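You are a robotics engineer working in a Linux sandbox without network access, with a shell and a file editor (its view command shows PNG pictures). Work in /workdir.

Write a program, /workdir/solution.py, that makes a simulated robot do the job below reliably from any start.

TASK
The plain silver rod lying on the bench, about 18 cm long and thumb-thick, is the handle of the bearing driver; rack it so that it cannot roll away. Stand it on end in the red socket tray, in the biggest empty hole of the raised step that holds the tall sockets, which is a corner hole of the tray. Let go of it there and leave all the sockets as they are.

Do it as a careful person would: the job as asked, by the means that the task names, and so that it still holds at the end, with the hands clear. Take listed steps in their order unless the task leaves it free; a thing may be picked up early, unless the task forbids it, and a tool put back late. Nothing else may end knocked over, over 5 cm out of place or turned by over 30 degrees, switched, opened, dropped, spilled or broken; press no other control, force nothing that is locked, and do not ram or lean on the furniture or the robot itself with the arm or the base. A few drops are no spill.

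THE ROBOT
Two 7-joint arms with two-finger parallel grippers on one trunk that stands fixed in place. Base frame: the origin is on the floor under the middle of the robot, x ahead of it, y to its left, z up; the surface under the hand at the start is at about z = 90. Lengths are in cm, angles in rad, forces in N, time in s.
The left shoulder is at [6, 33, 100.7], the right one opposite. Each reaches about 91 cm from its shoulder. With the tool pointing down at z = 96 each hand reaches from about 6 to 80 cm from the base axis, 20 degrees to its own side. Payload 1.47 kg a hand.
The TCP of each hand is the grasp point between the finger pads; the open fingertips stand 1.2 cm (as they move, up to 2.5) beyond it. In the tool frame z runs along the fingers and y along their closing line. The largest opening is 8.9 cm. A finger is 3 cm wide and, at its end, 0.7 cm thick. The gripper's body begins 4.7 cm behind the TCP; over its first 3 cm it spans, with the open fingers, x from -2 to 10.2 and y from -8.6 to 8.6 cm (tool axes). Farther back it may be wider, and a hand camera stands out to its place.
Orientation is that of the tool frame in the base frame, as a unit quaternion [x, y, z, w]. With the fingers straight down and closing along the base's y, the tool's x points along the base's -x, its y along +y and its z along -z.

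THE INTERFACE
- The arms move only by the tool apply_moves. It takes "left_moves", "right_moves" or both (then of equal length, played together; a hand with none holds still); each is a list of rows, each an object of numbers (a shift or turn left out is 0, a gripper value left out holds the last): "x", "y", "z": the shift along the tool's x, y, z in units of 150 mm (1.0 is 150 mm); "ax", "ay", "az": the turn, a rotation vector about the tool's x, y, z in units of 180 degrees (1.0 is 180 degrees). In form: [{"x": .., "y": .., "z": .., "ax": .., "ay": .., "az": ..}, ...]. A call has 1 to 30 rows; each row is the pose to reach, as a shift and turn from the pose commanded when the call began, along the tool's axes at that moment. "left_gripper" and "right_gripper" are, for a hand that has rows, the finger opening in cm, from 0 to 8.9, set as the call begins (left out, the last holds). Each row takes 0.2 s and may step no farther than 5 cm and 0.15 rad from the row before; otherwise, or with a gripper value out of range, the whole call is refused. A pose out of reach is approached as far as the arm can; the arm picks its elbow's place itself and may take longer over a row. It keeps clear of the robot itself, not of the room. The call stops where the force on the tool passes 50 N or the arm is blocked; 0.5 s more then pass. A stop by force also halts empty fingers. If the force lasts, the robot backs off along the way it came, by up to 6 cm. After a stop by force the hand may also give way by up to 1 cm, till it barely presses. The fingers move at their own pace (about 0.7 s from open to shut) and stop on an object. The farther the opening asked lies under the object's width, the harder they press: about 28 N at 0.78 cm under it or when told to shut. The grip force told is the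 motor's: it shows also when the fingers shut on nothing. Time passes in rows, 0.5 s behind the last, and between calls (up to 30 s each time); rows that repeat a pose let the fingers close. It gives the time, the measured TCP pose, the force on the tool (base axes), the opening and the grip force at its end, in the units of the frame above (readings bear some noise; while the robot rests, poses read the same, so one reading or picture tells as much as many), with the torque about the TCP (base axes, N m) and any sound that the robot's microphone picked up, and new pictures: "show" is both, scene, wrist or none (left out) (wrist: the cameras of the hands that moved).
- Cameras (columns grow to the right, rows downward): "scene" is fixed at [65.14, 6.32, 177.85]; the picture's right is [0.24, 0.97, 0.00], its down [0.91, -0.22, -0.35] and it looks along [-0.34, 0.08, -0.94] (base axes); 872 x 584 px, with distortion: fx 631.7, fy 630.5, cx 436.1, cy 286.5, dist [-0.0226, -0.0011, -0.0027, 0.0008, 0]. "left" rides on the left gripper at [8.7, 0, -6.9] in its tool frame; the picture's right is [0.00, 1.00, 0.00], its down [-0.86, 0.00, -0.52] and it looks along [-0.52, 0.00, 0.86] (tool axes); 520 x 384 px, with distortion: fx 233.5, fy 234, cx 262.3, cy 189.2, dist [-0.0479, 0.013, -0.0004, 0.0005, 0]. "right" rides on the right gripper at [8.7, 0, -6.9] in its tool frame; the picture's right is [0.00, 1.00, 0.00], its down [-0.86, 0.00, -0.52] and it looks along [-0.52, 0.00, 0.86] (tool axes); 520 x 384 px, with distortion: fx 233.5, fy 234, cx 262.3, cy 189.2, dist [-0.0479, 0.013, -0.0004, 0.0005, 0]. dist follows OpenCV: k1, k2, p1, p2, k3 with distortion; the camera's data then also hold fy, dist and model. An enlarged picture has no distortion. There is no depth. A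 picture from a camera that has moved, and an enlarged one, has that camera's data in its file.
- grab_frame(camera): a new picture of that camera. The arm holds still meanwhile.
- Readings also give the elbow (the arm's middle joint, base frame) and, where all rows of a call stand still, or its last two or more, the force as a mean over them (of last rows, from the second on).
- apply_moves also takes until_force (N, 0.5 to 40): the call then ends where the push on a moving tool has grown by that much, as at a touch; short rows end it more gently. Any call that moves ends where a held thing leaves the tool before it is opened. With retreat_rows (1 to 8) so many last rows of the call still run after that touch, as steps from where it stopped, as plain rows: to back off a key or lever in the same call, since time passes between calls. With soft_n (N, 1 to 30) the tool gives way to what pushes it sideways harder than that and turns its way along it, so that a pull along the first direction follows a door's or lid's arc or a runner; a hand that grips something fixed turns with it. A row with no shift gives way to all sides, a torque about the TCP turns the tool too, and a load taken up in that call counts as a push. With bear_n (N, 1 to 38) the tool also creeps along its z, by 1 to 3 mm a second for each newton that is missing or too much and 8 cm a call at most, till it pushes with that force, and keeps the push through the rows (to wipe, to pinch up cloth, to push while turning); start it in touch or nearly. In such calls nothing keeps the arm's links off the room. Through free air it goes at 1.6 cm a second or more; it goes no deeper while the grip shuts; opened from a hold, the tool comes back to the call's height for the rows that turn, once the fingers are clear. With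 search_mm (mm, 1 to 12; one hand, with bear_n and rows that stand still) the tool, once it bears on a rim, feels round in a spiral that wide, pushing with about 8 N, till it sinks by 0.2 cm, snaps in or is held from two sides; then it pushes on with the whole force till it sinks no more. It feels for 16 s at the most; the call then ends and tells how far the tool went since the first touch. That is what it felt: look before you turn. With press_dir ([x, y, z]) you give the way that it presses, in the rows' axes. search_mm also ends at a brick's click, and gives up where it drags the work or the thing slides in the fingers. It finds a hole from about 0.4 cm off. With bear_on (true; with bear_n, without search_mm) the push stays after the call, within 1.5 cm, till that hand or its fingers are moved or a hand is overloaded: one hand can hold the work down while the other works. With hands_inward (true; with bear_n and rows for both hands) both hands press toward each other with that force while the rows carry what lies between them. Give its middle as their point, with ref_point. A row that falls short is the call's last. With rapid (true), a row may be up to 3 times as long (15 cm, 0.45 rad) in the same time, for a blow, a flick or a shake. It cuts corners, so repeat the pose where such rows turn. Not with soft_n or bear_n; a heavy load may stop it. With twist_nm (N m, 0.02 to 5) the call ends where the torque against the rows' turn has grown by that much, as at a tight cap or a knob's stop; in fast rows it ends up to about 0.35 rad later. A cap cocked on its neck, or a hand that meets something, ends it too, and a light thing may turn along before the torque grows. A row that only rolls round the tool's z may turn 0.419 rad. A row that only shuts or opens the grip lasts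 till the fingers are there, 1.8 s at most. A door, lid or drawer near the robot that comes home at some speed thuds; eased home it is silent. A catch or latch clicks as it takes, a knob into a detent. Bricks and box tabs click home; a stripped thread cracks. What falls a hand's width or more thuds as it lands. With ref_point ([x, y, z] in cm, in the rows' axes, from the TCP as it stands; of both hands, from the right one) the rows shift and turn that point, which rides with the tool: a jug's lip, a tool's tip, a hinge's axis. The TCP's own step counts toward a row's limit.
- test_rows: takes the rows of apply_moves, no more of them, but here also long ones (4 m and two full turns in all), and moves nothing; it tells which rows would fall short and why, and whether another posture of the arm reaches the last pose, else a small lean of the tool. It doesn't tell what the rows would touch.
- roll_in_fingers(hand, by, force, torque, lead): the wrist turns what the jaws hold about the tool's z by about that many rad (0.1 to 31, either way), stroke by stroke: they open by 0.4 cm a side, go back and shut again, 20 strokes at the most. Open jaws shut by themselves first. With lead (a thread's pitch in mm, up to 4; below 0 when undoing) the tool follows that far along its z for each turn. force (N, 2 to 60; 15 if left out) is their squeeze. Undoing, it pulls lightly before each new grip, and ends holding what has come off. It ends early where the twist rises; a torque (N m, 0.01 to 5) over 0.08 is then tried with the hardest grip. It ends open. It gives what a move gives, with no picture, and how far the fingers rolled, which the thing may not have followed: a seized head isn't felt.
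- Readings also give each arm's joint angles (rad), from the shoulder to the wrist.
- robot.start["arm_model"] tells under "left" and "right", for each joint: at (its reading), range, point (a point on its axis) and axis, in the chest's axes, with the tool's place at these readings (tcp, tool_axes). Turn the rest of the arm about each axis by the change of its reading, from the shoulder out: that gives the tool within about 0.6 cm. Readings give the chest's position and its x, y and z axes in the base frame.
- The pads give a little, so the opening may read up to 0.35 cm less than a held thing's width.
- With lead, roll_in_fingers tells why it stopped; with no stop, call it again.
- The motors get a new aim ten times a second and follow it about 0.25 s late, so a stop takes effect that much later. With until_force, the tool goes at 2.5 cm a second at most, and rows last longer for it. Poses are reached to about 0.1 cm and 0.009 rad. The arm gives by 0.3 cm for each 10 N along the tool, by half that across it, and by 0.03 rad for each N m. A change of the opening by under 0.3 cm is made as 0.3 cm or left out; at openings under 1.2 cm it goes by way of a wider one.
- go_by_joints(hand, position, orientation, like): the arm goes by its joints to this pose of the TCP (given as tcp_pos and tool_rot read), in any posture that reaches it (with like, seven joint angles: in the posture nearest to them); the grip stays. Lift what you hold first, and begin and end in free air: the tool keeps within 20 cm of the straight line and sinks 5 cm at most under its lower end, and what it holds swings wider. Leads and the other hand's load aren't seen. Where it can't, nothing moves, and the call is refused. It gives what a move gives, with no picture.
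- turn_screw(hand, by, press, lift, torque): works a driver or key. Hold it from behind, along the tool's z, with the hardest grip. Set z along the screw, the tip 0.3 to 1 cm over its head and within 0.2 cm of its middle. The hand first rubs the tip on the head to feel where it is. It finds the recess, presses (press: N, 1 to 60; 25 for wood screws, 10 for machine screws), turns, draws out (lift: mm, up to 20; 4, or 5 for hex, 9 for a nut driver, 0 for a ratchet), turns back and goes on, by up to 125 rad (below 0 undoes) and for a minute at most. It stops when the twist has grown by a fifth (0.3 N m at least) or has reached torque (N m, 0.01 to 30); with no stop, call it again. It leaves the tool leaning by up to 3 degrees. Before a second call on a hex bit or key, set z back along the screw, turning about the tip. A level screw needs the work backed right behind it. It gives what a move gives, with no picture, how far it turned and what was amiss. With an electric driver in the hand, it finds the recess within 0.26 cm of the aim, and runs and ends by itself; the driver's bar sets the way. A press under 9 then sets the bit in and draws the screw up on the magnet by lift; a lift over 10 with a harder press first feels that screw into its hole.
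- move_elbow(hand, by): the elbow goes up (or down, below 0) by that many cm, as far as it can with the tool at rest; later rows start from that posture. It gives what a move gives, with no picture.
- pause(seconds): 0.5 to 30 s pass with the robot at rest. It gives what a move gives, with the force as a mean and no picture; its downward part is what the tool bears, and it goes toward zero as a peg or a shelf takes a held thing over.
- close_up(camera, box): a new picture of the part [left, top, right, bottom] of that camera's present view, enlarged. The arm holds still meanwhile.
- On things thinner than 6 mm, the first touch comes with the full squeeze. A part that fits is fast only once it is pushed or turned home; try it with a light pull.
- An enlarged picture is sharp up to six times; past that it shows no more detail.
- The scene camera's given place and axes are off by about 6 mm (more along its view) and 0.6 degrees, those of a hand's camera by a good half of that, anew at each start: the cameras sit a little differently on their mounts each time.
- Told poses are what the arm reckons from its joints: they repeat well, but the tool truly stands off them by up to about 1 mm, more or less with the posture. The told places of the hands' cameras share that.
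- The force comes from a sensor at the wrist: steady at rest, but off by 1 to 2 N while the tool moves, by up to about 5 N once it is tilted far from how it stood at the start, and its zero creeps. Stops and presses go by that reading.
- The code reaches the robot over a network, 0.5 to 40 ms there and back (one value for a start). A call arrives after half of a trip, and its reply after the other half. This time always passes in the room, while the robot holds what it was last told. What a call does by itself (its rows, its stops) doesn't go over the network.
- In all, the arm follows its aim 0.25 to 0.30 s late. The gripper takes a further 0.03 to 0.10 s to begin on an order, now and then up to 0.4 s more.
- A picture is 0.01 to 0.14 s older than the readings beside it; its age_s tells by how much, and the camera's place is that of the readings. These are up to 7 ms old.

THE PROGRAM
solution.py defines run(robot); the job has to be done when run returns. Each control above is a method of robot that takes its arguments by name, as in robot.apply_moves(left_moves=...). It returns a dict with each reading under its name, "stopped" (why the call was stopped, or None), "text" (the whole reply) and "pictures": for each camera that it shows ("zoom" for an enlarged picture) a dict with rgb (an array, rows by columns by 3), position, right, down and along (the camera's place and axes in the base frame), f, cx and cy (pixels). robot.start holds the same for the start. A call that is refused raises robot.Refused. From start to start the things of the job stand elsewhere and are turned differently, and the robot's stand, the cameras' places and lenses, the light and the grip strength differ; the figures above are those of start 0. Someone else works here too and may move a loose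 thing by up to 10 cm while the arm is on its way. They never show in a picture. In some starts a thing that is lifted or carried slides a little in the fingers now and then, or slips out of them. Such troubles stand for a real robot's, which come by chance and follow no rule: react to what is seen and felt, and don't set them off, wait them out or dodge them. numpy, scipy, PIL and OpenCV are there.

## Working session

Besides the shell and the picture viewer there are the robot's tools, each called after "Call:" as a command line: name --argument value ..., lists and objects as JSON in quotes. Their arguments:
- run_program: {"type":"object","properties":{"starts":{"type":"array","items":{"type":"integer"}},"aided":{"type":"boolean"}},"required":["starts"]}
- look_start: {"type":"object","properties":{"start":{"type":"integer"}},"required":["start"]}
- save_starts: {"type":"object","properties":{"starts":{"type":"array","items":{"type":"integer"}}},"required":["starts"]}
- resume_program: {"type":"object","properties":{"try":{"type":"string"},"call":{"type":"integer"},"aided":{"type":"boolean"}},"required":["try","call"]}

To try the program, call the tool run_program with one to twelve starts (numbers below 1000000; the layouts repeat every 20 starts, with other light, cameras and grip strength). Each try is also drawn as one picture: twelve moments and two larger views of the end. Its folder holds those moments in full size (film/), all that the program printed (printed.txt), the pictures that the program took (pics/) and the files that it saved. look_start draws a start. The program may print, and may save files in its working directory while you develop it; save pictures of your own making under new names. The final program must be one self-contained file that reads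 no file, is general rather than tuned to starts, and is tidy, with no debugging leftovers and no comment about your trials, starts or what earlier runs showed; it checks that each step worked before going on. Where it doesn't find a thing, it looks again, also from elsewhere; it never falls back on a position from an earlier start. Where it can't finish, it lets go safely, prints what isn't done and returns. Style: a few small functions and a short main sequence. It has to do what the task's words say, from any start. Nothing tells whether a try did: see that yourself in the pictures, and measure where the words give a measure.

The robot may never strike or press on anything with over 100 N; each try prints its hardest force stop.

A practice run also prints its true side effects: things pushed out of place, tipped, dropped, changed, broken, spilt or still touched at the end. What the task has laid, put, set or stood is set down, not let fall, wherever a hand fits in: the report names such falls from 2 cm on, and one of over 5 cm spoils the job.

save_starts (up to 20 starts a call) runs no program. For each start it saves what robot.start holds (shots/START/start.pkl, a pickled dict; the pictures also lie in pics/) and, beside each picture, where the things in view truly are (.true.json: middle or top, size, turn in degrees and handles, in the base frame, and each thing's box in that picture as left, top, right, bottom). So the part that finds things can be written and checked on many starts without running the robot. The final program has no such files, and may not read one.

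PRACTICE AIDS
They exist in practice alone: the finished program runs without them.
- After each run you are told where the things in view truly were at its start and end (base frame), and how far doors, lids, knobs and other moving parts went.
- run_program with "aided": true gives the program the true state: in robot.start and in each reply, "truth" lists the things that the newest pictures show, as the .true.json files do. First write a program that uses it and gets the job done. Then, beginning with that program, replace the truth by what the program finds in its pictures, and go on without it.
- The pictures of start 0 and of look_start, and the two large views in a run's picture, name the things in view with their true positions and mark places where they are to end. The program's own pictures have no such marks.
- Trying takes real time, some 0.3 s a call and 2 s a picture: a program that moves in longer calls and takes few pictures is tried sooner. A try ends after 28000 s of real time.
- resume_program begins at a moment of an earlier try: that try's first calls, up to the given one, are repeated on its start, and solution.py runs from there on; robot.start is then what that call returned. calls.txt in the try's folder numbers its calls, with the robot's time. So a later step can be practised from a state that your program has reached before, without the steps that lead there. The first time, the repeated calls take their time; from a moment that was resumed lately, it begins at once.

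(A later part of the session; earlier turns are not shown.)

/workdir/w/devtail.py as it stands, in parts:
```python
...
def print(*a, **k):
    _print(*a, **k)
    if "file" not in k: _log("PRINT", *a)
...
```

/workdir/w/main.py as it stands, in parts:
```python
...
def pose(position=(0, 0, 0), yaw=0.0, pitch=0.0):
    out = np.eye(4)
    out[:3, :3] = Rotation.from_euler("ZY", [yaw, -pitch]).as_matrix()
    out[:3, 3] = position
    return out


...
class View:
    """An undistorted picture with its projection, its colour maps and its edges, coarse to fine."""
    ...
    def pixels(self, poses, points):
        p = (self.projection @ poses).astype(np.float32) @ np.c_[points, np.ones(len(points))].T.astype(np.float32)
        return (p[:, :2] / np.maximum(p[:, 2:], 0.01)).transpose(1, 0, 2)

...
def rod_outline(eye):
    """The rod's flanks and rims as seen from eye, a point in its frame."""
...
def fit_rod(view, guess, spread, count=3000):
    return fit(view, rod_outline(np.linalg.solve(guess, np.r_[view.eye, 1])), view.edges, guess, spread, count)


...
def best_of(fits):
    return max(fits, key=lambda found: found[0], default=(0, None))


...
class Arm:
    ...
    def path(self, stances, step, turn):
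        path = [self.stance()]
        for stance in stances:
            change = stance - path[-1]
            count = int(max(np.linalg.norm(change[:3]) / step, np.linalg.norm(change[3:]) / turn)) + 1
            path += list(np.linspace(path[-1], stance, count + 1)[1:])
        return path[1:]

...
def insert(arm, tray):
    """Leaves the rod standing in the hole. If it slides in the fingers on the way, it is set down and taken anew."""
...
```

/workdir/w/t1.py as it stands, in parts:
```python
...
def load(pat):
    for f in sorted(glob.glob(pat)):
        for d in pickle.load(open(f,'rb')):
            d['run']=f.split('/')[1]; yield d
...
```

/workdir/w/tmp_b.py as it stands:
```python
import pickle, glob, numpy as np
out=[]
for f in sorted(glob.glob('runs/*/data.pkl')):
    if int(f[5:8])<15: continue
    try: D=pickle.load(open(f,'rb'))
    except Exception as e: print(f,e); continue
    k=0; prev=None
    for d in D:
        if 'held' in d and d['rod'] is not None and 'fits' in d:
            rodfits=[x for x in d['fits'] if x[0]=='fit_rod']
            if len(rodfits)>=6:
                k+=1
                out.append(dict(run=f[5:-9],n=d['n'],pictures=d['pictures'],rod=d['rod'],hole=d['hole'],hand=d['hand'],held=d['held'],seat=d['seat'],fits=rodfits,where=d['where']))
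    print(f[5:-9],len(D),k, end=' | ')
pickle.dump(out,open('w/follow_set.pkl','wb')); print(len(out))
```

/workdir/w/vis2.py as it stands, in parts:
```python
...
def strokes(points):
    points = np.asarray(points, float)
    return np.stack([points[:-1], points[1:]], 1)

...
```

```bash
cd /workdir; cat > w/full.sh <<'E'
grep -vE "test |search|close_up|_gripper': 5.5" $1/log.txt | sed -E "s/stopped in row ([0-9]+) \((left|right) hand\): the (force on the tool changed|held thing left)[^[]*/STOP\1 \3 /; s/grab_frame \{'camera': '([a-z]+)'\}/grab \1/; s/\{'until_force': ([0-9]+)\}/uf\1/; s/ +/ /g" | awk '/grab/{sc=($0~/scene/)} !(sc && /fit_/)' | cut -c1-160
E
bash w/full.sh runs/036_start16 | awk '$1>70 && $1<215'
```

```text
 72.2 #39 right 7 uf6 [61.15, -6.89, 93.0] F [-0.2, -0.1, 0.0] q [ 0.6 1.5 -0.6] w 5.52 0.0 [60.6, -7.7, 91.2] 
 73.3 #40 right 1 {'right_gripper': 0} [61.13, -6.92, 93.02] F [0.0, 0.2, 0.4] q [ 0.6 1.5 -0.6] w 2.37 27.4 [60.5, -7.5, 91.2] 
 73.3 #41 grab right ([60.5, -7.5, 91.2], 44.0, 5)
 73.3 fit_rod 0.62 [60.34 -7.35 90.28] yaw 43.5 rise -0.5 moved [ 0.11 0.22 -0.98]
 74.6 #43 grab right ([60.5, -7.5, 91.2], 44.0, 5)
 74.6 fit_rod 0.62 [60.32 -7.36 90.28] yaw 43.4 rise -0.6 moved [-0.02 0. -0.01]
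 74.6 follow 0.43 0.62 0.50 0.45 0.43 0.43 held [-0.57 0.23 -2.83] 6.0 foot [ 53.64 -13.68 90.38] rise -0.6
 78.0 #44 right 12 {} [46.11, -4.27, 99.01] F [-0.2, -0.3, -2.3] q [-0.2 1. -0. ] w 2.37 28.2 [45.8, -4.6, 97.1] 
 80.4 #45 right 9 {} [56.64, -13.78, 104.94] F [-0.2, 0.0, -2.2] q [-0.7 -0.2 -0.2] w 2.37 27.7 [57.6, -12.7, 103.5] 
 82.9 #46 right 6 uf8 [60.01, -17.25, 104.92] F [-0.2, -0.9, -2.2] q [-0.9 -0.5 -0.4] w 2.37 27.9 [61.2, -16.0, 104.0] 
 83.9 #48 grab right ([61.2, -16.0, 104.0], -146.0, 91)
 83.9 fit_rod 0.53 [ 61.85 -15.05 104.03] yaw -138.7 rise 89.3 moved [-0.02 -0.05 -0.13]
 83.9 follow 0.36 0.53 0.39 0.37 0.37 0.38 held [-0.58 0.18 -2.96] 6.6 foot [ 61.94 -14.98 94.83] rise 89.3
 88.1 #49 right 9 uf4 [62.05, -9.61, 104.93] F [0.2, -0.4, -2.1] q [-0.6 -0.6 -0.4] w 2.37 27.9 [63.3, -8.3, 104.0] 
 89.1 #51 grab right ([63.2, -8.3, 104.1], -147.0, 90)
 89.1 fit_rod 0.53 [ 63.81 -7.39 104.08] yaw -157.8 rise 89.7 moved [0.05 0.01 0.05]
 89.1 follow 0.35 0.53 0.40 0.40 0.42 0.42 held [-0.54 0.19 -2.9 ] 6.7 foot [63.86 -7.37 94.88] rise 89.7
 89.1 fit_tray 0.66 [63.19 8.19 93.61] yaw 74.9 rise 1.1 moved [ 1.57 0.95 -0.19]
 89.1 fit_tray 0.66 [63.19 8.08 93.71] yaw 74.9 rise 1.1 moved [ 1.47 0.92 -0.09]
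 97.0 #52 right 15 uf4 [60.49, 4.17, 104.66] F [0.0, -0.3, -2.3] q [-0.2 -0.7 -0.6] w 2.37 28.0 [61.7, 5.5, 103.8] 
 97.0 PRINT Setting the rod down: injected.
 99.0 #55 grab right ([61.7, 5.5, 103.8], 89.0, 90)
 99.0 fit_rod 0.50 [ 62.17 6.3 103.77] yaw 88.2 rise 89.4 moved [ 0.01 -0.01 0.09]
 99.0 follow 0.35 0.50 0.39 0.38 0.36 0.36 held [-0.54 0.17 -2.81] 6.6 foot [62.16 6.2 94.57] rise 89.4
 102.3 #56 right 11 {} [59.93, -15.47, 104.47] F [0.0, -0.6, -2.0] q [-0.9 -0.5 -0.4] w 2.37 28.2 [61.1, -14.1, 103.6] 
 103.9 #57 right 17 uf6 [59.94, -15.46, 102.92] F [0.1, -0.4, -0.1] q [-0.9 -0.5 -0.4] w 2.31 27.4 STOP5 force on the tool changed [61.1, -14.1, 99.2] 
 107.0 #59 right 5 {} [53.98, -22.21, 106.97] F [-0.1, -0.2, -0.1] q [-1.1 -0.2 -0.3] w 5.49 0.1 [61.1, -14.1, 99.2] 
 107.0 #60 grab right ([61.1, -14.1, 99.2], 170.0, 90)
 107.0 fit_rod 0.56 [ 61.55 -13.27 99.27] yaw 45.0 rise 90.0 moved [-0.04 0.06 0.03]
 108.9 #61 right 5 {} [56.87, -18.56, 100.23] F [-0.1, -0.4, -0.3] q [-1. -0.3 -0.3] w 5.49 0.0 [61.1, -14.1, 99.2] 
 112.1 #62 right 13 uf6 [60.96, -13.97, 100.27] F [-0.1, -0.3, -0.2] q [-0.8 -0.4 -0.3] w 5.49 0.1 [61.1, -14.1, 99.2] 
 113.3 #63 right 1 {'right_gripper': 0} [60.98, -13.99, 100.3] F [0.7, -0.4, 0.9] q [-0.8 -0.4 -0.3] w 2.28 28.1 [61.0, -14.0, 99.2] 
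 114.3 #65 grab right ([61.0, -14.0, 99.2], 121.0, 90)
 114.3 fit_rod 0.46 [ 61.44 -13.17 99.14] yaw -147.0 rise 89.4 moved [-0.16 0.19 0.07]
 115.8 #67 grab right ([61.0, -14.0, 99.2], 120.0, 90)
 115.8 fit_rod 0.47 [ 61.46 -13.17 99.1 ] yaw 171.8 rise 89.5 moved [-0.03 -0.02 -0.01]
 115.8 follow 0.32 0.46 0.34 0.34 0.42 0.43 held [-0.91 0.17 -1.22] 15.4 foot [ 61.54 -13.19 89.9 ] rise 89.5
 117.5 #68 right 3 {} [60.88, -13.99, 105.01] F [0.0, 0.1, -2.4] q [-0.8 -0.3 -0.2] w 2.28 27.8 [60.9, -14.0, 103.7] 
 118.5 #70 grab right ([60.9, -14.0, 103.6], 69.0, 90)
 118.5 fit_rod 0.59 [ 61.36 -13.21 103.56] yaw -135.6 rise 89.7 moved [-0.23 -0.02 0.04]
 118.5 follow 0.36 0.59 0.39 0.40 0.42 0.41 held [-1.15 0.16 -1.24] 15.5 foot [ 61.4 -13.18 94.36] rise 89.7
 122.6 #71 right 9 uf4 [63.17, -6.36, 105.24] F [-0.2, -0.2, -2.4] q [-0.6 -0.4 -0.2] w 2.28 27.8 [63.2, -6.4, 103.6] 
 123.7 #73 grab right ([63.1, -6.4, 103.6], 36.0, 90)
 123.7 fit_rod 0.55 [ 63.66 -5.53 103.53] yaw -136.1 rise 89.5 moved [-0.29 0.01 -0.07]
 123.7 follow 0.34 0.56 0.43 0.33 0.43 0.48 held [-1.4 0.17 -1.38] 15.8 foot [63.72 -5.47 94.33] rise 89.5
 123.7 fit_tray 0.71 [63.19 8.14 93.5 ] yaw 75.0 rise 1.1 moved [-0.05 -0.02 -0.11]
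 123.7 fit_tray 0.71 [63.17 8.12 93.52] yaw 74.9 rise 1.1 moved [-0.07 -0. -0.1 ]
 130.7 #74 right 15 uf4 [62.83, 3.34, 105.37] F [0.1, -0.5, 0.0] q [-0.3 -0.5 -0.3] w 2.25 27.9 STOP12 force on the tool changed [62.1, 2.5, 99.3] 
 130.7 PRINT Setting the rod down: injected.
 132.7 #77 grab right ([62.1, 2.5, 99.3], 53.0, 86)
 132.7 fit_rod 0.26 [ 63.35 4.29 104.11] yaw 72.2 rise 88.1 moved [ 0.46 0.09 -0.1 ]
 132.7 follow 0.28 0.41 0.44 0.54 0.56 0.54 held [-5.54 0.2 -4.89] 35.8 foot [67. 8.22 90.09] rise 69.7
 136.2 #78 right 12 uf6 [66.62, 7.54, 106.88] F [-0.2, -0.2, -2.4] q [-0.2 0.2 -0.2] w 2.25 28.3 [64.5, 5.1, 101.6] 
 138.5 #79 right 17 uf6 [66.68, 7.57, 104.1] F [0.5, -0.3, 0.0] q [-0.3 0.1 -0.2] w 2.25 27.8 STOP9 force on the tool changed [64.5, 5.1, 98.8] 
 141.4 #81 right 5 {} [60.67, 0.74, 108.03] F [0.4, -0.5, -0.5] q [-0.1 0.1 -0.3] w 5.49 0.0 [66.4, 6.3, 91.2] 
 141.4 #82 grab right ([66.4, 6.3, 91.2], 74.0, 38)
 141.4 fit_rod 0.26 [62.8 7.88 99.27] yaw 63.4 rise 90.0 moved [0.05 2.9 3. ]
 149.9 PRINT Setback: the rod is not seen standing.
 154.6 #92 right 16 {} [31.91, -44.92, 120.11] F [-0.4, -0.3, 0.6] q [-0.4 2. 0.5] w 5.49 0.2 [66.4, 6.3, 91.2] 
 154.6 #93 grab scene ([66.4, 6.3, 91.2], 74.0, 38)
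 154.6 #94 grab scene ([66.4, 6.3, 91.2], 74.0, 38)
 163.7 #98 left 16 {} [67.91, 6.53, 100.85] F [0.5, -0.2, 0.4] q [-0.1 1.7 1.7] w 5.49 0.2 [66.4, 6.3, 91.2] 
 163.7 #99 grab left ([66.4, 6.3, 91.2], 74.0, 38)
 163.7 fit_rod 0.56 [66.62 6.03 91.07] yaw 74.0 rise 0.0 moved [ 0.19 1.41 -0.12]
 166.3 #100 left 5 uf6 [67.13, 6.92, 96.58] F [0.0, 0.1, 0.5] q [0.1 1.4 1.6] w 5.49 0.0 [66.4, 6.3, 91.2] 
 166.3 #101 grab left ([66.4, 6.3, 91.2], 74.0, 38)
 166.3 fit_rod 0.64 [66.55 5.88 91.1 ] yaw 74.3 rise -0.3 moved [-0.16 0.03 -0.09]
 166.3 fit_rod 0.49 [66.51 6.44 90.29] yaw -106.1 rise -0.4 moved [-0.37 -0.22 -0.9 ]
 167.8 #102 left 8 uf6 [67.1, 6.96, 96.24] F [-0.2, 0.2, 1.4] q [0.1 1.4 1.6] w 5.52 0.4 STOP4 force on the tool changed [66.4, 6.3, 91.2] 
 172.4 #104 left 16 {} [31.92, 44.9, 120.02] F [0.5, -0.7, -0.2] q [-0.1 1.8 0.1] w 5.49 0.1 [66.4, 6.3, 91.2] 
 172.4 #105 grab scene ([66.4, 6.3, 91.2], 74.0, 38)
 179.6 #110 right 18 {} [66.37, -0.33, 102.99] F [-0.3, -0.4, 0.4] q [ 0.9 1.4 -1.2] w 5.49 0.0 [66.4, 6.3, 91.2] 
 179.6 #111 grab right ([66.4, 6.3, 91.2], 74.0, 38)
 179.6 fit_rod 0.51 [67.01 7.52 92.25] yaw 77.4 rise -16.7 moved [ 1.74 1.41 -0.25]
 179.6 fit_rod 0.50 [66.97 6.28 94.09] yaw 71.9 rise 15.1 moved [ 0.53 1.13 -1.91]
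 179.6 fit_rod 0.48 [66.21 6.32 93.93] yaw -108.5 rise -19.9 moved [-0.38 -1.88 1.43]
 179.6 fit_rod 0.47 [66.45 6.72 94.98] yaw -108.4 rise -19.3 moved [-0.82 -1.75 -1.02]
 184.0 #112 right 3 {} [65.75, 1.6, 99.63] F [-0.1, -0.5, 0.3] q [ 0.8 1.7 -1. ] w 5.49 0.1 [66.4, 6.3, 91.2] 
 186.6 #113 right 14 uf6 [65.77, 1.64, 96.11] F [-0.7, -0.2, 1.3] q [ 0.7 1.5 -1.1] w 5.49 0.1 STOP10 force on the tool changed [66.4, 6.3, 91.2] 
 187.4 #114 right 1 {} [65.66, 1.65, 96.34] F [-0.2, 0.3, -0.2] q [ 0.7 1.5 -1.1] w 5.49 0.1 [66.4, 6.3, 91.2] 
 188.6 #115 right 1 {'right_gripper': 0} [65.66, 1.67, 96.33] F [-0.1, 0.1, -0.1] q [ 0.7 1.5 -1.1] w 0.0 22.9 [66.4, 6.3, 91.2] 
 189.6 PRINT Setback: something is under the fingers.
 195.2 #118 right 19 {} [31.9, -44.86, 119.99] F [-0.3, 0.4, -0.1] q [-0.5 2. 0.7] w 5.52 0.1 [66.4, 6.3, 91.2] 
 195.2 #119 grab scene ([66.4, 6.3, 91.2], 74.0, 38)
 195.2 #120 grab scene ([66.4, 6.3, 91.2], 74.0, 38)
 206.1 #128 left 22 {} [66.68, 2.93, 100.99] F [0.1, 0.3, 0.6] q [ 0.3 1.5 -1.5] w 5.49 0.1 [66.4, 6.3, 91.2] 
 206.1 #129 grab left ([66.4, 6.3, 91.2], 74.0, 38)
 206.1 fit_rod 0.50 [66.09 6.61 90.58] yaw -108.4 rise 0.0 moved [-2.37 -1.54 -0.61]
 209.1 #130 left 6 uf6 [65.78, 5.66, 96.41] F [0.4, 0.4, 0.2] q [ 0.1 1.4 -1.5] w 5.49 0.0 [66.4, 6.3, 91.2] 
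 209.1 #131 grab left ([66.4, 6.3, 91.2], 74.0, 38)
 209.1 fit_rod 0.41 [66.05 6.67 90.66] yaw -107.5 rise 1.0 moved [-0.05 -0.06 -0.53]
 209.1 fit_rod 0.61 [66.01 6.7 91.14] yaw 74.7 rise 0.7 moved [ 0.06 0.1 -0.05]
```

```bash
cd /workdir; cat > w/tmp_e.py <<'E'
import pickle, glob, numpy as np, sys, cv2
sys.path.insert(0,'w'); import main as M
ims=[]
def draw(v,P,im,c):
    st=M.rod_outline(np.linalg.solve(P,np.r_[v.eye,1]))
    for u,w in v.pixels(P[None],st.mean(1))[:,0].T: cv2.circle(im,(int((u-190+.5)*3),int((w-130+.5)*3)),2,c,-1)
for f,n in (('036_start16',77),('033_start31002',106),('033_start31002',48),('016_start1',157),('016_start10',137),('016_start12',138),('016_start12',105)):
    D=pickle.load(open('runs/%s/data.pkl'%f,'rb'))
    d=[d for d in D if d['n']==n][0]; v=M.View(d); print(f,n,d['rod'])
    im=cv2.resize(v.rgb[130:384,190:340].astype(np.uint8)[...,::-1],None,fx=3,fy=3,interpolation=cv2.INTER_CUBIC)
    raw=im.copy(); draw(v,d['hand']@d['held'],im,(0,255,0))
    ims.append(np.vstack([raw,im]))
out=np.hstack(ims); cv2.imwrite('w/m.png',cv2.resize(out,None,fx=0.6,fy=0.6,interpolation=cv2.INTER_AREA))
E
python3 w/tmp_e.py
```

```text
036_start16 77 {'name': 'driver handle', 'centre': [62.1, 2.5, 99.3], 'size': [18.4, 2.4, 2.4], 'yaw': 53.0, 'tilt': 86, 'foot_top_z': [90.0, 108.6]}
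033_start31002 106 {'name': 'driver handle', 'centre': [69.6, -8.7, 101.0], 'size': [18.4, 2.4, 2.4], 'yaw': -139.0, 'tilt': 100, 'foot_top_z': [94.0, 108.1]}
033_start31002 48 {'name': 'driver handle', 'centre': [67.2, -1.3, 99.2], 'size': [18.4, 2.4, 2.4], 'yaw': 36.0, 'tilt': 89, 'foot_top_z': [90.0, 108.4]}
016_start1 157 {'name': 'driver handle', 'centre': [67.0, 1.7, 101.8], 'size': [18.4, 2.4, 2.4], 'yaw': -133.0, 'tilt': 99, 'foot_top_z': [92.5, 111.2]}
016_start10 137 {'name': 'driver handle', 'centre': [68.8, 5.6, 100.7], 'size': [18.4, 2.4, 2.4], 'yaw': -81.0, 'tilt': 83, 'foot_top_z': [91.4, 110.1]}
016_start12 138 {'name': 'driver handle', 'centre': [66.7, 5.5, 100.7], 'size': [18.4, 2.4, 2.4], 'yaw': -67.0, 'tilt': 91, 'foot_top_z': [91.4, 109.9]}
016_start12 105 {'name': 'driver handle', 'centre': [70.6, 5.4, 99.2], 'size': [18.4, 2.4, 2.4], 'yaw': 33.0, 'tilt': 73, 'foot_top_z': [90.0, 108.4]}
```

View /workdir/w/m.png

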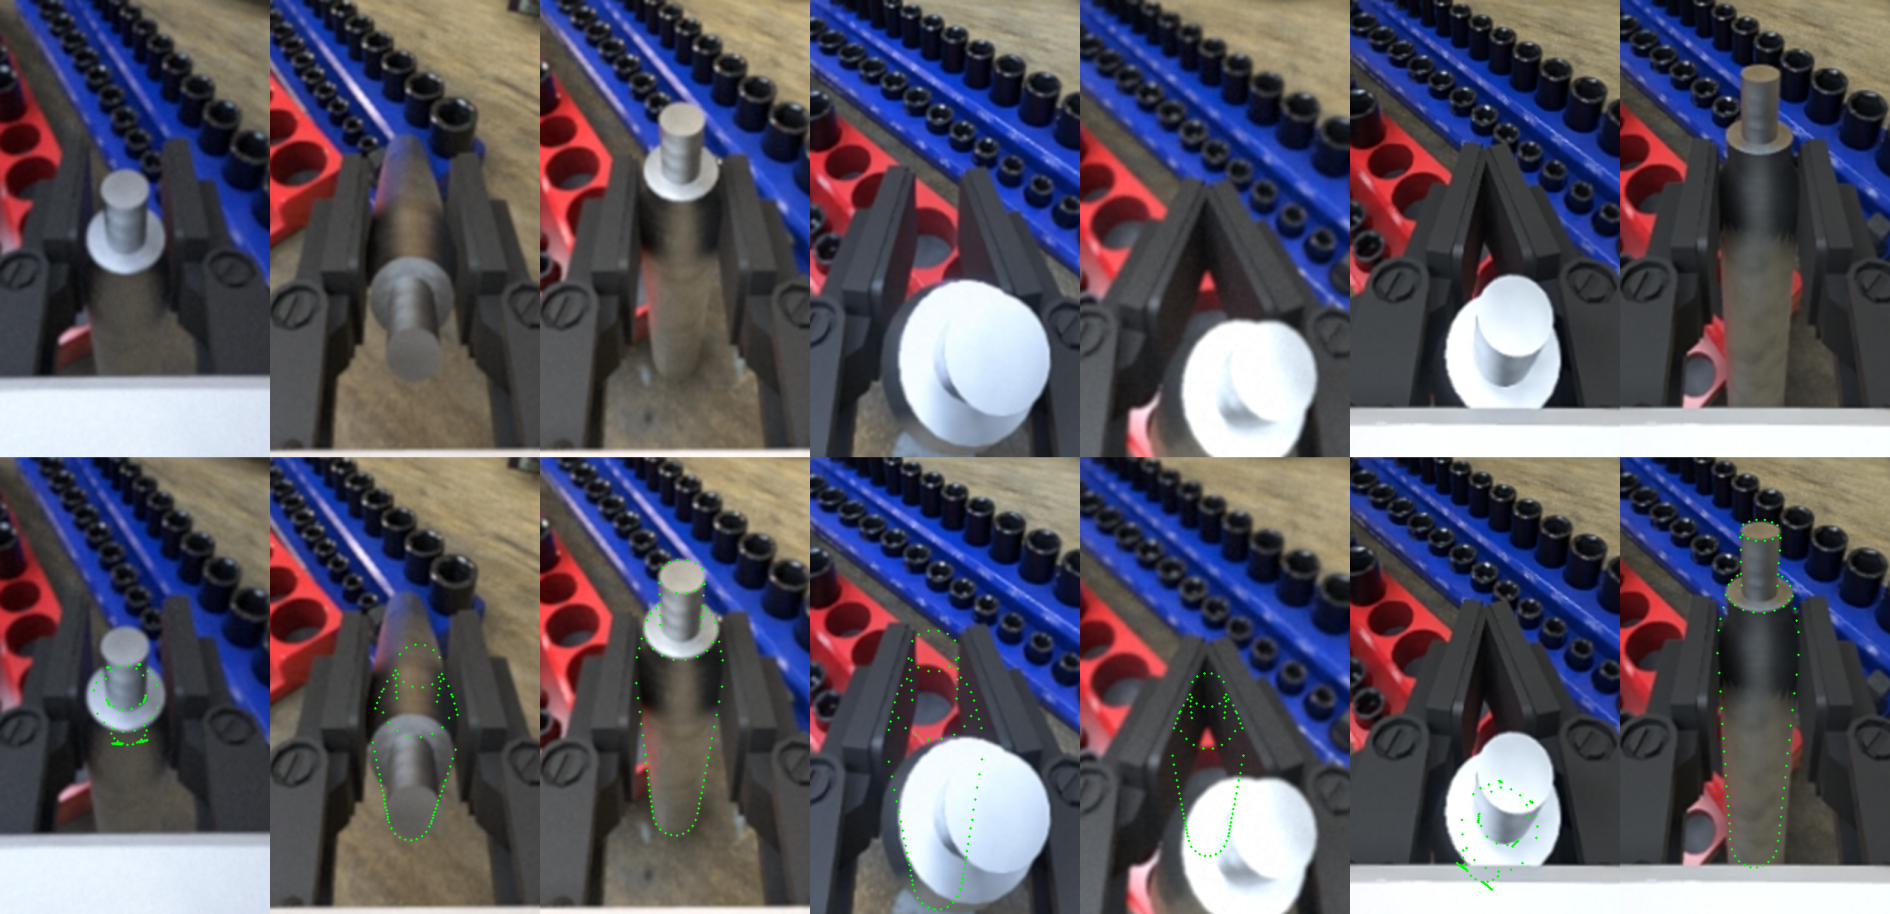

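```bash
cd /workdir; sed -i 's/if int(f\[5:8\])<15: continue/if int(f[5:8])<15: continue/' w/tmp_b.py; python3 w/tmp_b.py | tail -c 300; cat > w/tmp_g.py <<'E'
import pickle, numpy as np, sys, cv2
sys.path.insert(0,'w'); import main as M
S=pickle.load(open('w/follow_set.pkl','rb'))
L0=float(sys.argv[1])
def support(self, field, poses, strokes):
    start, end = self.pixels(poses, strokes[:, 0]), self.pixels(poses, strokes[:, 1])
    du, dv = end - start
    seen = cv2.remap(field, *(start + end) / 2, cv2.INTER_LINEAR)
    return ((seen[..., 0] * (du * du - dv * dv) + seen[..., 1] * 2 * du * dv) / (du * du + dv * dv + L0**2)).mean(1)
M.View.support=support
ims=[]
for i,s in enumerate(S):
    c=np.array(s['rod']['centre']); g=s['fits'][0][1]; seat=s['hand']@s['seat']
    off=np.linalg.norm(c-g[:3,3]); slide=np.linalg.norm(c-seat[:3,3])
    if not (off>2 and slide>2) or (s['run'][:3]=='016' and s['n']>130): continue
    v=M.View(s)
    t=M.fit_rod(v,g,s['fits'][0][2])
    F=[M.fit_rod(v, seat @ M.pose([-k, 0, 0]), [1.2, 0.15, 0.8 + 0.3 * abs(k), 0.35, 0.006]) for k in range(-2,9,2)]
    sc,P=M.best_of(F)
    print(i,s['run'],s['n'],'tight %.2f'%t[0],' '.join('%.2f(%.0f)'%(f[0],np.degrees(np.arccos(min(1,f[1][2,0])))) for f in F),'err',np.round(P[:3,3]-c,1))
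    im=cv2.resize(v.rgb[130:384,190:340].astype(np.uint8)[...,::-1],None,fx=3,fy=3,interpolation=cv2.INTER_CUBIC)
    st=M.rod_outline(np.linalg.solve(P,np.r_[v.eye,1]))
    for u,w in v.pixels(P[None],st.mean(1))[:,0].T: cv2.circle(im,(int((u-190+.5)*3),int((w-130+.5)*3)),2,(0,255,0),-1)
    ims.append(im)
while len(ims)%8: ims.append(ims[0]*0)
out=np.vstack([np.hstack(ims[k:k+8]) for k in range(0,len(ims),8)]); cv2.imwrite('w/m.png',cv2.resize(out,None,fx=0.5,fy=0.5,interpolation=cv2.INTER_AREA))
E
python3 w/tmp_g.py 0.001; python3 w/tmp_g.py 1; python3 w/tmp_g.py 2
```

```text
2_start2012 14 9 | 033_start10804 14 5 | 033_start2012 12 5 | 033_start20905 45 9 | 033_start31002 56 24 | 033_start422 32 7 | 033_start826 27 5 | 034_start1 619 8 | 034_start12 29 8 | 034_start6 17 8 | 035_start1 58 7 | 036_start1 19 8 | 036_start10 17 8 | 036_start16 91 9 | 036_start5 49 18 | 256
6 016_start1 126 tight 0.14 0.29(7) 0.32(7) 0.43(5) 0.64(15) 0.47(18) 0.36(6) err [-0.5 -0.3  0.2]
25 016_start10 104 tight 0.17 0.26(9) 0.32(9) 0.41(5) 0.60(2) 0.53(4) 0.42(7) err [-0.5 -0.3  0.5]
43 016_start12 105 tight 0.08 0.30(12) 0.34(14) 0.38(5) 0.52(10) 0.47(11) 0.34(1) err [1.3 0.5 0.4]
87 025_start105 49 tight 0.04 0.28(14) 0.30(16) 0.34(1) 0.52(2) 0.50(2) 0.33(3) err [ 0.1 -0.2  0.4]
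118 032_start2012 2 tight 0.22 0.35(5) 0.38(6) 0.37(13) 0.56(4) 0.51(3) 0.31(1) err [0.7 0.6 0.1]
121 032_start2012 19 tight 0.23 0.32(13) 0.27(15) 0.36(8) 0.59(5) 0.51(16) 0.38(14) err [0.4 0.5 0.2]
150 033_start31002 48 tight 0.21 0.28(2) 0.26(4) 0.42(3) 0.59(1) 0.53(1) 0.37(4) err [ 0.1 -0.2  0.5]
154 033_start31002 67 tight 0.21 0.25(8) 0.30(15) 0.40(9) 0.59(9) 0.52(7) 0.30(2) err [0.5 0.  0.7]
162 033_start31002 106 tight 0.26 0.27(1) 0.29(2) 0.32(8) 0.36(7) 0.36(7) 0.26(12) err [-2.3 -2.7 -2.4]
163 033_start31002 109 tight 0.36 0.29(9) 0.30(2) 0.31(8) 0.36(7) 0.37(7) 0.28(11) err [-2.3 -2.6 -2.4]
237 036_start16 77 tight 0.26 0.28(7) 0.41(20) 0.44(19) 0.54(20) 0.56(20) 0.54(20) err [ 2.8  3.4 -0.6]
242 036_start5 78 tight 0.23 0.29(13) 0.34(13) 0.43(8) 0.50(7) 0.41(10) 0.38(7) err [0.7 0.5 1.2]
246 036_start5 99 tight 0.25 0.27(9) 0.30(9) 0.49(3) 0.63(1) 0.44(12) 0.36(10) err [0.1 0.4 0.9]
6 016_start1 126 tight 0.13 0.28(7) 0.32(7) 0.42(8) 0.62(15) 0.46(18) 0.34(6) err [-0.5 -0.3  0.3]
25 016_start10 104 tight 0.17 0.26(6) 0.31(9) 0.40(5) 0.58(2) 0.51(4) 0.30(11) err [-0.5 -0.3  0.5]
43 016_start12 105 tight 0.08 0.32(10) 0.34(13) 0.39(6) 0.56(12) 0.45(11) 0.31(1) err [1.  0.3 0.5]
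87 025_start105 49 tight 0.04 0.27(7) 0.29(16) 0.33(1) 0.50(2) 0.48(2) 0.31(3) err [ 0.1 -0.2  0.4]
118 032_start2012 2 tight 0.21 0.34(4) 0.36(6) 0.32(6) 0.48(3) 0.49(3) 0.32(10) err [ 0.1  0.2 -0.1]
121 032_start2012 19 tight 0.22 0.27(8) 0.29(12) 0.34(9) 0.56(5) 0.54(5) 0.32(14) err [0.4 0.5 0.3]
150 033_start31002 48 tight 0.21 0.29(1) 0.25(7) 0.39(3) 0.56(1) 0.51(1) 0.34(5) err [ 0.1 -0.2  0.5]
154 033_start31002 67 tight 0.21 0.25(7) 0.28(14) 0.37(9) 0.47(3) 0.45(2) 0.28(3) err [ 0.1 -0.5  0.4]
162 033_start31002 106 tight 0.25 0.26(1) 0.29(2) 0.30(8) 0.32(7) 0.33(7) 0.28(5) err [-2.3 -2.7 -2.3]
163 033_start31002 109 tight 0.33 0.25(1) 0.29(2) 0.29(7) 0.33(7) 0.34(7) 0.29(3) err [-2.3 -2.7 -2.4]
237 036_start16 77 tight 0.25 0.27(7) 0.28(7) 0.30(10) 0.38(10) 0.37(10) 0.29(9) err [ 2.2  2.6 -0.3]
242 036_start5 78 tight 0.22 0.29(14) 0.32(13) 0.41(9) 0.49(7) 0.35(8) 0.34(7) err [0.7 0.5 1.1]
246 036_start5 99 tight 0.24 0.27(8) 0.25(12) 0.46(3) 0.60(1) 0.39(11) 0.33(7) err [0.1 0.4 0.9]
6 016_start1 126 tight 0.13 0.27(7) 0.31(7) 0.38(8) 0.57(15) 0.42(18) 0.32(15) err [-0.5 -0.3  0.3]
25 016_start10 104 tight 0.15 0.30(7) 0.30(7) 0.34(0) 0.51(2) 0.45(4) 0.26(10) err [-0.5 -0.3  0.5]
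43 016_start12 105 tight 0.08 0.28(9) 0.32(13) 0.36(6) 0.50(12) 0.40(11) 0.23(6) err [1.  0.3 0.4]
87 025_start105 49 tight 0.03 0.25(13) 0.26(16) 0.30(1) 0.44(1) 0.43(2) 0.26(3) err [ 0.1 -0.2  0.4]
118 032_start2012 2 tight 0.19 0.32(5) 0.34(6) 0.29(6) 0.43(3) 0.43(3) 0.27(10) err [ 0.2  0.2 -0.2]
121 032_start2012 19 tight 0.21 0.25(8) 0.27(12) 0.29(9) 0.49(5) 0.46(3) 0.27(4) err [0.4 0.5 0.3]
150 033_start31002 48 tight 0.19 0.27(1) 0.22(7) 0.34(3) 0.49(1) 0.45(2) 0.29(6) err [ 0.1 -0.2  0.5]
154 033_start31002 67 tight 0.19 0.24(5) 0.25(0) 0.32(9) 0.41(2) 0.39(2) 0.24(2) err [-0.  -0.5  0.4]
162 033_start31002 106 tight 0.22 0.24(1) 0.27(9) 0.24(8) 0.26(7) 0.26(7) 0.23(3) err [-3.2 -3.1  4.1]
163 033_start31002 109 tight 0.27 0.24(2) 0.27(9) 0.25(7) 0.27(7) 0.27(7) 0.23(4) err [-2.3 -2.7 -2.3]
237 036_start16 77 tight 0.23 0.27(11) 0.26(5) 0.26(10) 0.32(4) 0.33(4) 0.24(2) err [ 1.3  1.8 -0.2]
242 036_start5 78 tight 0.19 0.26(14) 0.30(14) 0.36(9) 0.52(2) 0.38(1) 0.26(7) err [0.1 0.5 0.9]
246 036_start5 99 tight 0.22 0.23(10) 0.26(9) 0.40(3) 0.53(1) 0.33(10) 0.27(7) err [0.1 0.4 0.8]
```

```bash
cd /workdir; cat > w/tmp_h.py <<'E'
import pickle, numpy as np, sys, cv2
sys.path.insert(0,'w'); import main as M
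S=pickle.load(open('w/follow_set.pkl','rb'))
L0=float(sys.argv[1]); Z=float(sys.argv[2]); CUT=float(sys.argv[3])
def support(self, field, poses, strokes):
    start, end = self.pixels(poses, strokes[:, 0]), self.pixels(poses, strokes[:, 1])
    du, dv = end - start
    seen = cv2.remap(field, *(start + end) / 2, cv2.INTER_LINEAR)
    return ((seen[..., 0] * (du * du - dv * dv) + seen[..., 1] * 2 * du * dv) / (du * du + dv * dv + L0**2)).mean(1)
M.View.support=support
def fit_about(v,g,sp,about):
    st=M.rod_outline(np.linalg.solve(g,np.r_[v.eye,1])); st=st[st[:,:,0].min(1)>CUT]-[about,0,0]
    sc,P=M.fit(v,st,v.edges,g@M.pose([about,0,0]),sp,3000); return sc,P@M.pose([-about,0,0])
ims=[]
for i,s in enumerate(S):
    c=np.array(s['rod']['centre']); g=s['fits'][0][1]; seat=s['hand']@s['seat']
    off=np.linalg.norm(c-g[:3,3]); slide=np.linalg.norm(c-seat[:3,3])
    if not (off>2 and slide>2) or (s['run'][:3]=='016' and s['n']>130) or i==163: continue
    v=M.View(s); p=S[i-1]
    bias=np.zeros(3)
    if p['run']==s['run']: bias=s['hand'][:3,:3]@(p['held'][:3,3]-np.linalg.solve(p['hand'],np.r_[p['rod']['centre'],1])[:3])
    t=np.linalg.solve(seat,np.r_[c+bias,1])[:3]
    F=[fit_about(v, seat @ M.pose([-k, 0, 0]), [1.2, 0.15, Z, 0.35, 0.006],1+k) for k in range(-2,9,2)]
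    sc,P=M.best_of(F); R=np.linalg.solve(seat,P)
    print(i,s['run'],s['n'],'true',np.round(t,1),'lean? %.0f'%np.degrees(np.arctan2(-t[2],1-t[0])),' '.join('%.2f'%f[0] for f in F),'est',np.round(R[:3,3],1),'lean %.0f'%np.degrees(np.arcsin(R[2,0])))
    im=cv2.resize(v.rgb[130:384,190:340].astype(np.uint8)[...,::-1],None,fx=3,fy=3,interpolation=cv2.INTER_CUBIC)
    st=M.rod_outline(np.linalg.solve(P,np.r_[v.eye,1]))
    for u,w in v.pixels(P[None],st.mean(1))[:,0].T: cv2.circle(im,(int((u-190+.5)*3),int((w-130+.5)*3)),2,(0,255,0),-1)
    ims.append(im)
while len(ims)%6: ims.append(ims[0]*0)
out=np.vstack([np.hstack(ims[k:k+6]) for k in range(0,len(ims),6)]); cv2.imwrite('w/m.png',cv2.resize(out,None,fx=0.65,fy=0.65,interpolation=cv2.INTER_AREA))
E
python3 w/tmp_h.py 1.5 0.8 -10; echo; python3 w/tmp_h.py 0.001 0.8 3; echo;  python3 w/tmp_h.py 1 1.5 3
```

```text
6 016_start1 126 true [-4.3 -0.   1.1] lean? -12 0.34 0.31 0.40 0.60 0.34 0.35 est [-4.1 -0.   1.2] lean -14
25 016_start10 104 true [-4.6 -0.   0.3] lean? -3 0.33 0.30 0.37 0.55 0.48 0.30 est [-4.2 -0.   0.5] lean -2
43 016_start12 105 true [-4.6  0.   1.4] lean? -14 0.32 0.33 0.36 0.48 0.51 0.28 est [-4.6 -0.   0.7] lean -12
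87 025_start105 49 true [-4.8 -0.   0.2] lean? -2 0.27 0.27 0.32 0.48 0.46 0.29 est [-4.5 -0.   0.5] lean -2
118 032_start2012 2 true [-4.9 -0.  -0.1] lean? 1 0.33 0.35 0.26 0.46 0.46 0.25 est [-5.1  0.1 -0.3] lean -4
121 032_start2012 19 true [-5.1  0.   0.3] lean? -3 0.26 0.26 0.32 0.53 0.50 0.27 est [-4.5  0.  -0.1] lean 5
150 033_start31002 48 true [-4.7 -0.1  0.2] lean? -2 0.25 0.27 0.37 0.53 0.48 0.28 est [-4.4 -0.   0.3] lean 0
154 033_start31002 67 true [-4.8  0.1 -0.9] lean? 9 0.25 0.27 0.32 0.44 0.42 0.22 est [-4.5 -0.1 -0.9] lean 3
162 033_start31002 106 true [-3.  -0.  -3.6] lean? 43 0.25 0.28 0.27 0.29 0.30 0.25 est [-5.4 -0.2 -0.4] lean 7
237 036_start16 77 true [-5.  0.  1.] lean? -10 0.28 0.27 0.27 0.36 0.34 0.26 est [-5.1  0.  -1.1] lean 9
242 036_start5 78 true [-4.7 -0.   0.6] lean? -6 0.26 0.31 0.38 0.47 0.41 0.23 est [-3.9  0.   0.2] lean 6
246 036_start5 99 true [-4.3 -0.1  0.3] lean? -3 0.26 0.26 0.43 0.57 0.37 0.28 est [-3.9 -0.1  0.4] lean 1

6 016_start1 126 true [-4.3 -0.   1.1] lean? -12 0.30 0.25 0.32 0.69 0.29 0.29 est [-4.1  0.   1. ] lean -13
25 016_start10 104 true [-4.6 -0.   0.3] lean? -3 0.24 0.33 0.44 0.67 0.56 0.29 est [-4.1  0.   0.3] lean 0
43 016_start12 105 true [-4.6  0.   1.4] lean? -14 0.26 0.20 0.27 0.74 0.73 0.32 est [-4.5  0.   1. ] lean -13
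87 025_start105 49 true [-4.8 -0.   0.2] lean? -2 0.30 0.32 0.43 0.63 0.56 0.28 est [-4.4 -0.   0.2] lean 1
118 032_start2012 2 true [-4.9 -0.  -0.1] lean? 1 0.35 0.45 0.31 0.69 0.69 0.28 est [-4.9  0.1 -0.6] lean -1
121 032_start2012 19 true [-5.1  0.   0.3] lean? -3 0.30 0.39 0.41 0.78 0.74 0.41 est [-4.5  0.   0. ] lean 4
150 033_start31002 48 true [-4.7 -0.1  0.2] lean? -2 0.21 0.30 0.41 0.69 0.61 0.36 est [-4.3  0.   0.1] lean 2
154 033_start31002 67 true [-4.8  0.1 -0.9] lean? 9 0.25 0.30 0.44 0.76 0.67 0.32 est [-4.4 -0.  -1.3] lean 7
162 033_start31002 106 true [-3.  -0.  -3.6] lean? 43 0.25 0.27 0.30 0.34 0.35 0.32 est [-5.1 -0.1  0.3] lean 4
237 036_start16 77 true [-5.  0.  1.] lean? -10 0.33 0.32 0.38 0.65 0.64 0.42 est [-4.5  0.   0.8] lean -0
242 036_start5 78 true [-4.7 -0.   0.6] lean? -6 0.34 0.43 0.51 0.78 0.50 0.37 est [-4.  -0.   0.4] lean 4
246 036_start5 99 true [-4.3 -0.1  0.3] lean? -3 0.34 0.34 0.58 0.76 0.49 0.35 est [-3.9 -0.1  0.2] lean 2

6 016_start1 126 true [-4.3 -0.   1.1] lean? -12 0.29 0.29 0.45 0.66 0.50 0.27 est [-4.1 -0.   0.8] lean -11
25 016_start10 104 true [-4.6 -0.   0.3] lean? -3 0.22 0.29 0.42 0.65 0.54 0.26 est [-4.2  0.   0.3] lean 0
43 016_start12 105 true [-4.6  0.   1.4] lean? -14 0.24 0.24 0.37 0.71 0.69 0.30 est [-4.5  0.   1. ] lean -13
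87 025_start105 49 true [-4.8 -0.   0.2] lean? -2 0.29 0.30 0.42 0.61 0.54 0.26 est [-4.4 -0.   0.2] lean 1
118 032_start2012 2 true [-4.9 -0.  -0.1] lean? 1 0.45 0.45 0.43 0.66 0.66 0.27 est [-4.9  0.1 -0.7] lean -0
121 032_start2012 19 true [-5.1  0.   0.3] lean? -3 0.30 0.37 0.40 0.75 0.72 0.41 est [-4.5  0.   0. ] lean 4
150 033_start31002 48 true [-4.7 -0.1  0.2] lean? -2 0.26 0.26 0.39 0.67 0.59 0.32 est [-4.3 -0.   0. ] lean 2
154 033_start31002 67 true [-4.8  0.1 -0.9] lean? 9 0.26 0.29 0.47 0.74 0.64 0.29 est [-4.3  0.  -1.3] lean 7
162 033_start31002 106 true [-3.  -0.  -3.6] lean? 43 0.25 0.27 0.38 0.33 0.33 0.29 est [-3.2 -0.   1.2] lean 2
237 036_start16 77 true [-5.  0.  1.] lean? -10 0.33 0.32 0.40 0.65 0.62 0.40 est [-4.5  0.   1.1] lean -2
242 036_start5 78 true [-4.7 -0.   0.6] lean? -6 0.32 0.42 0.49 0.76 0.49 0.30 est [-4.  -0.   0.4] lean 4
246 036_start5 99 true [-4.3 -0.1  0.3] lean? -3 0.34 0.26 0.56 0.74 0.43 0.33 est [-3.9 -0.   0.3] lean 2
```

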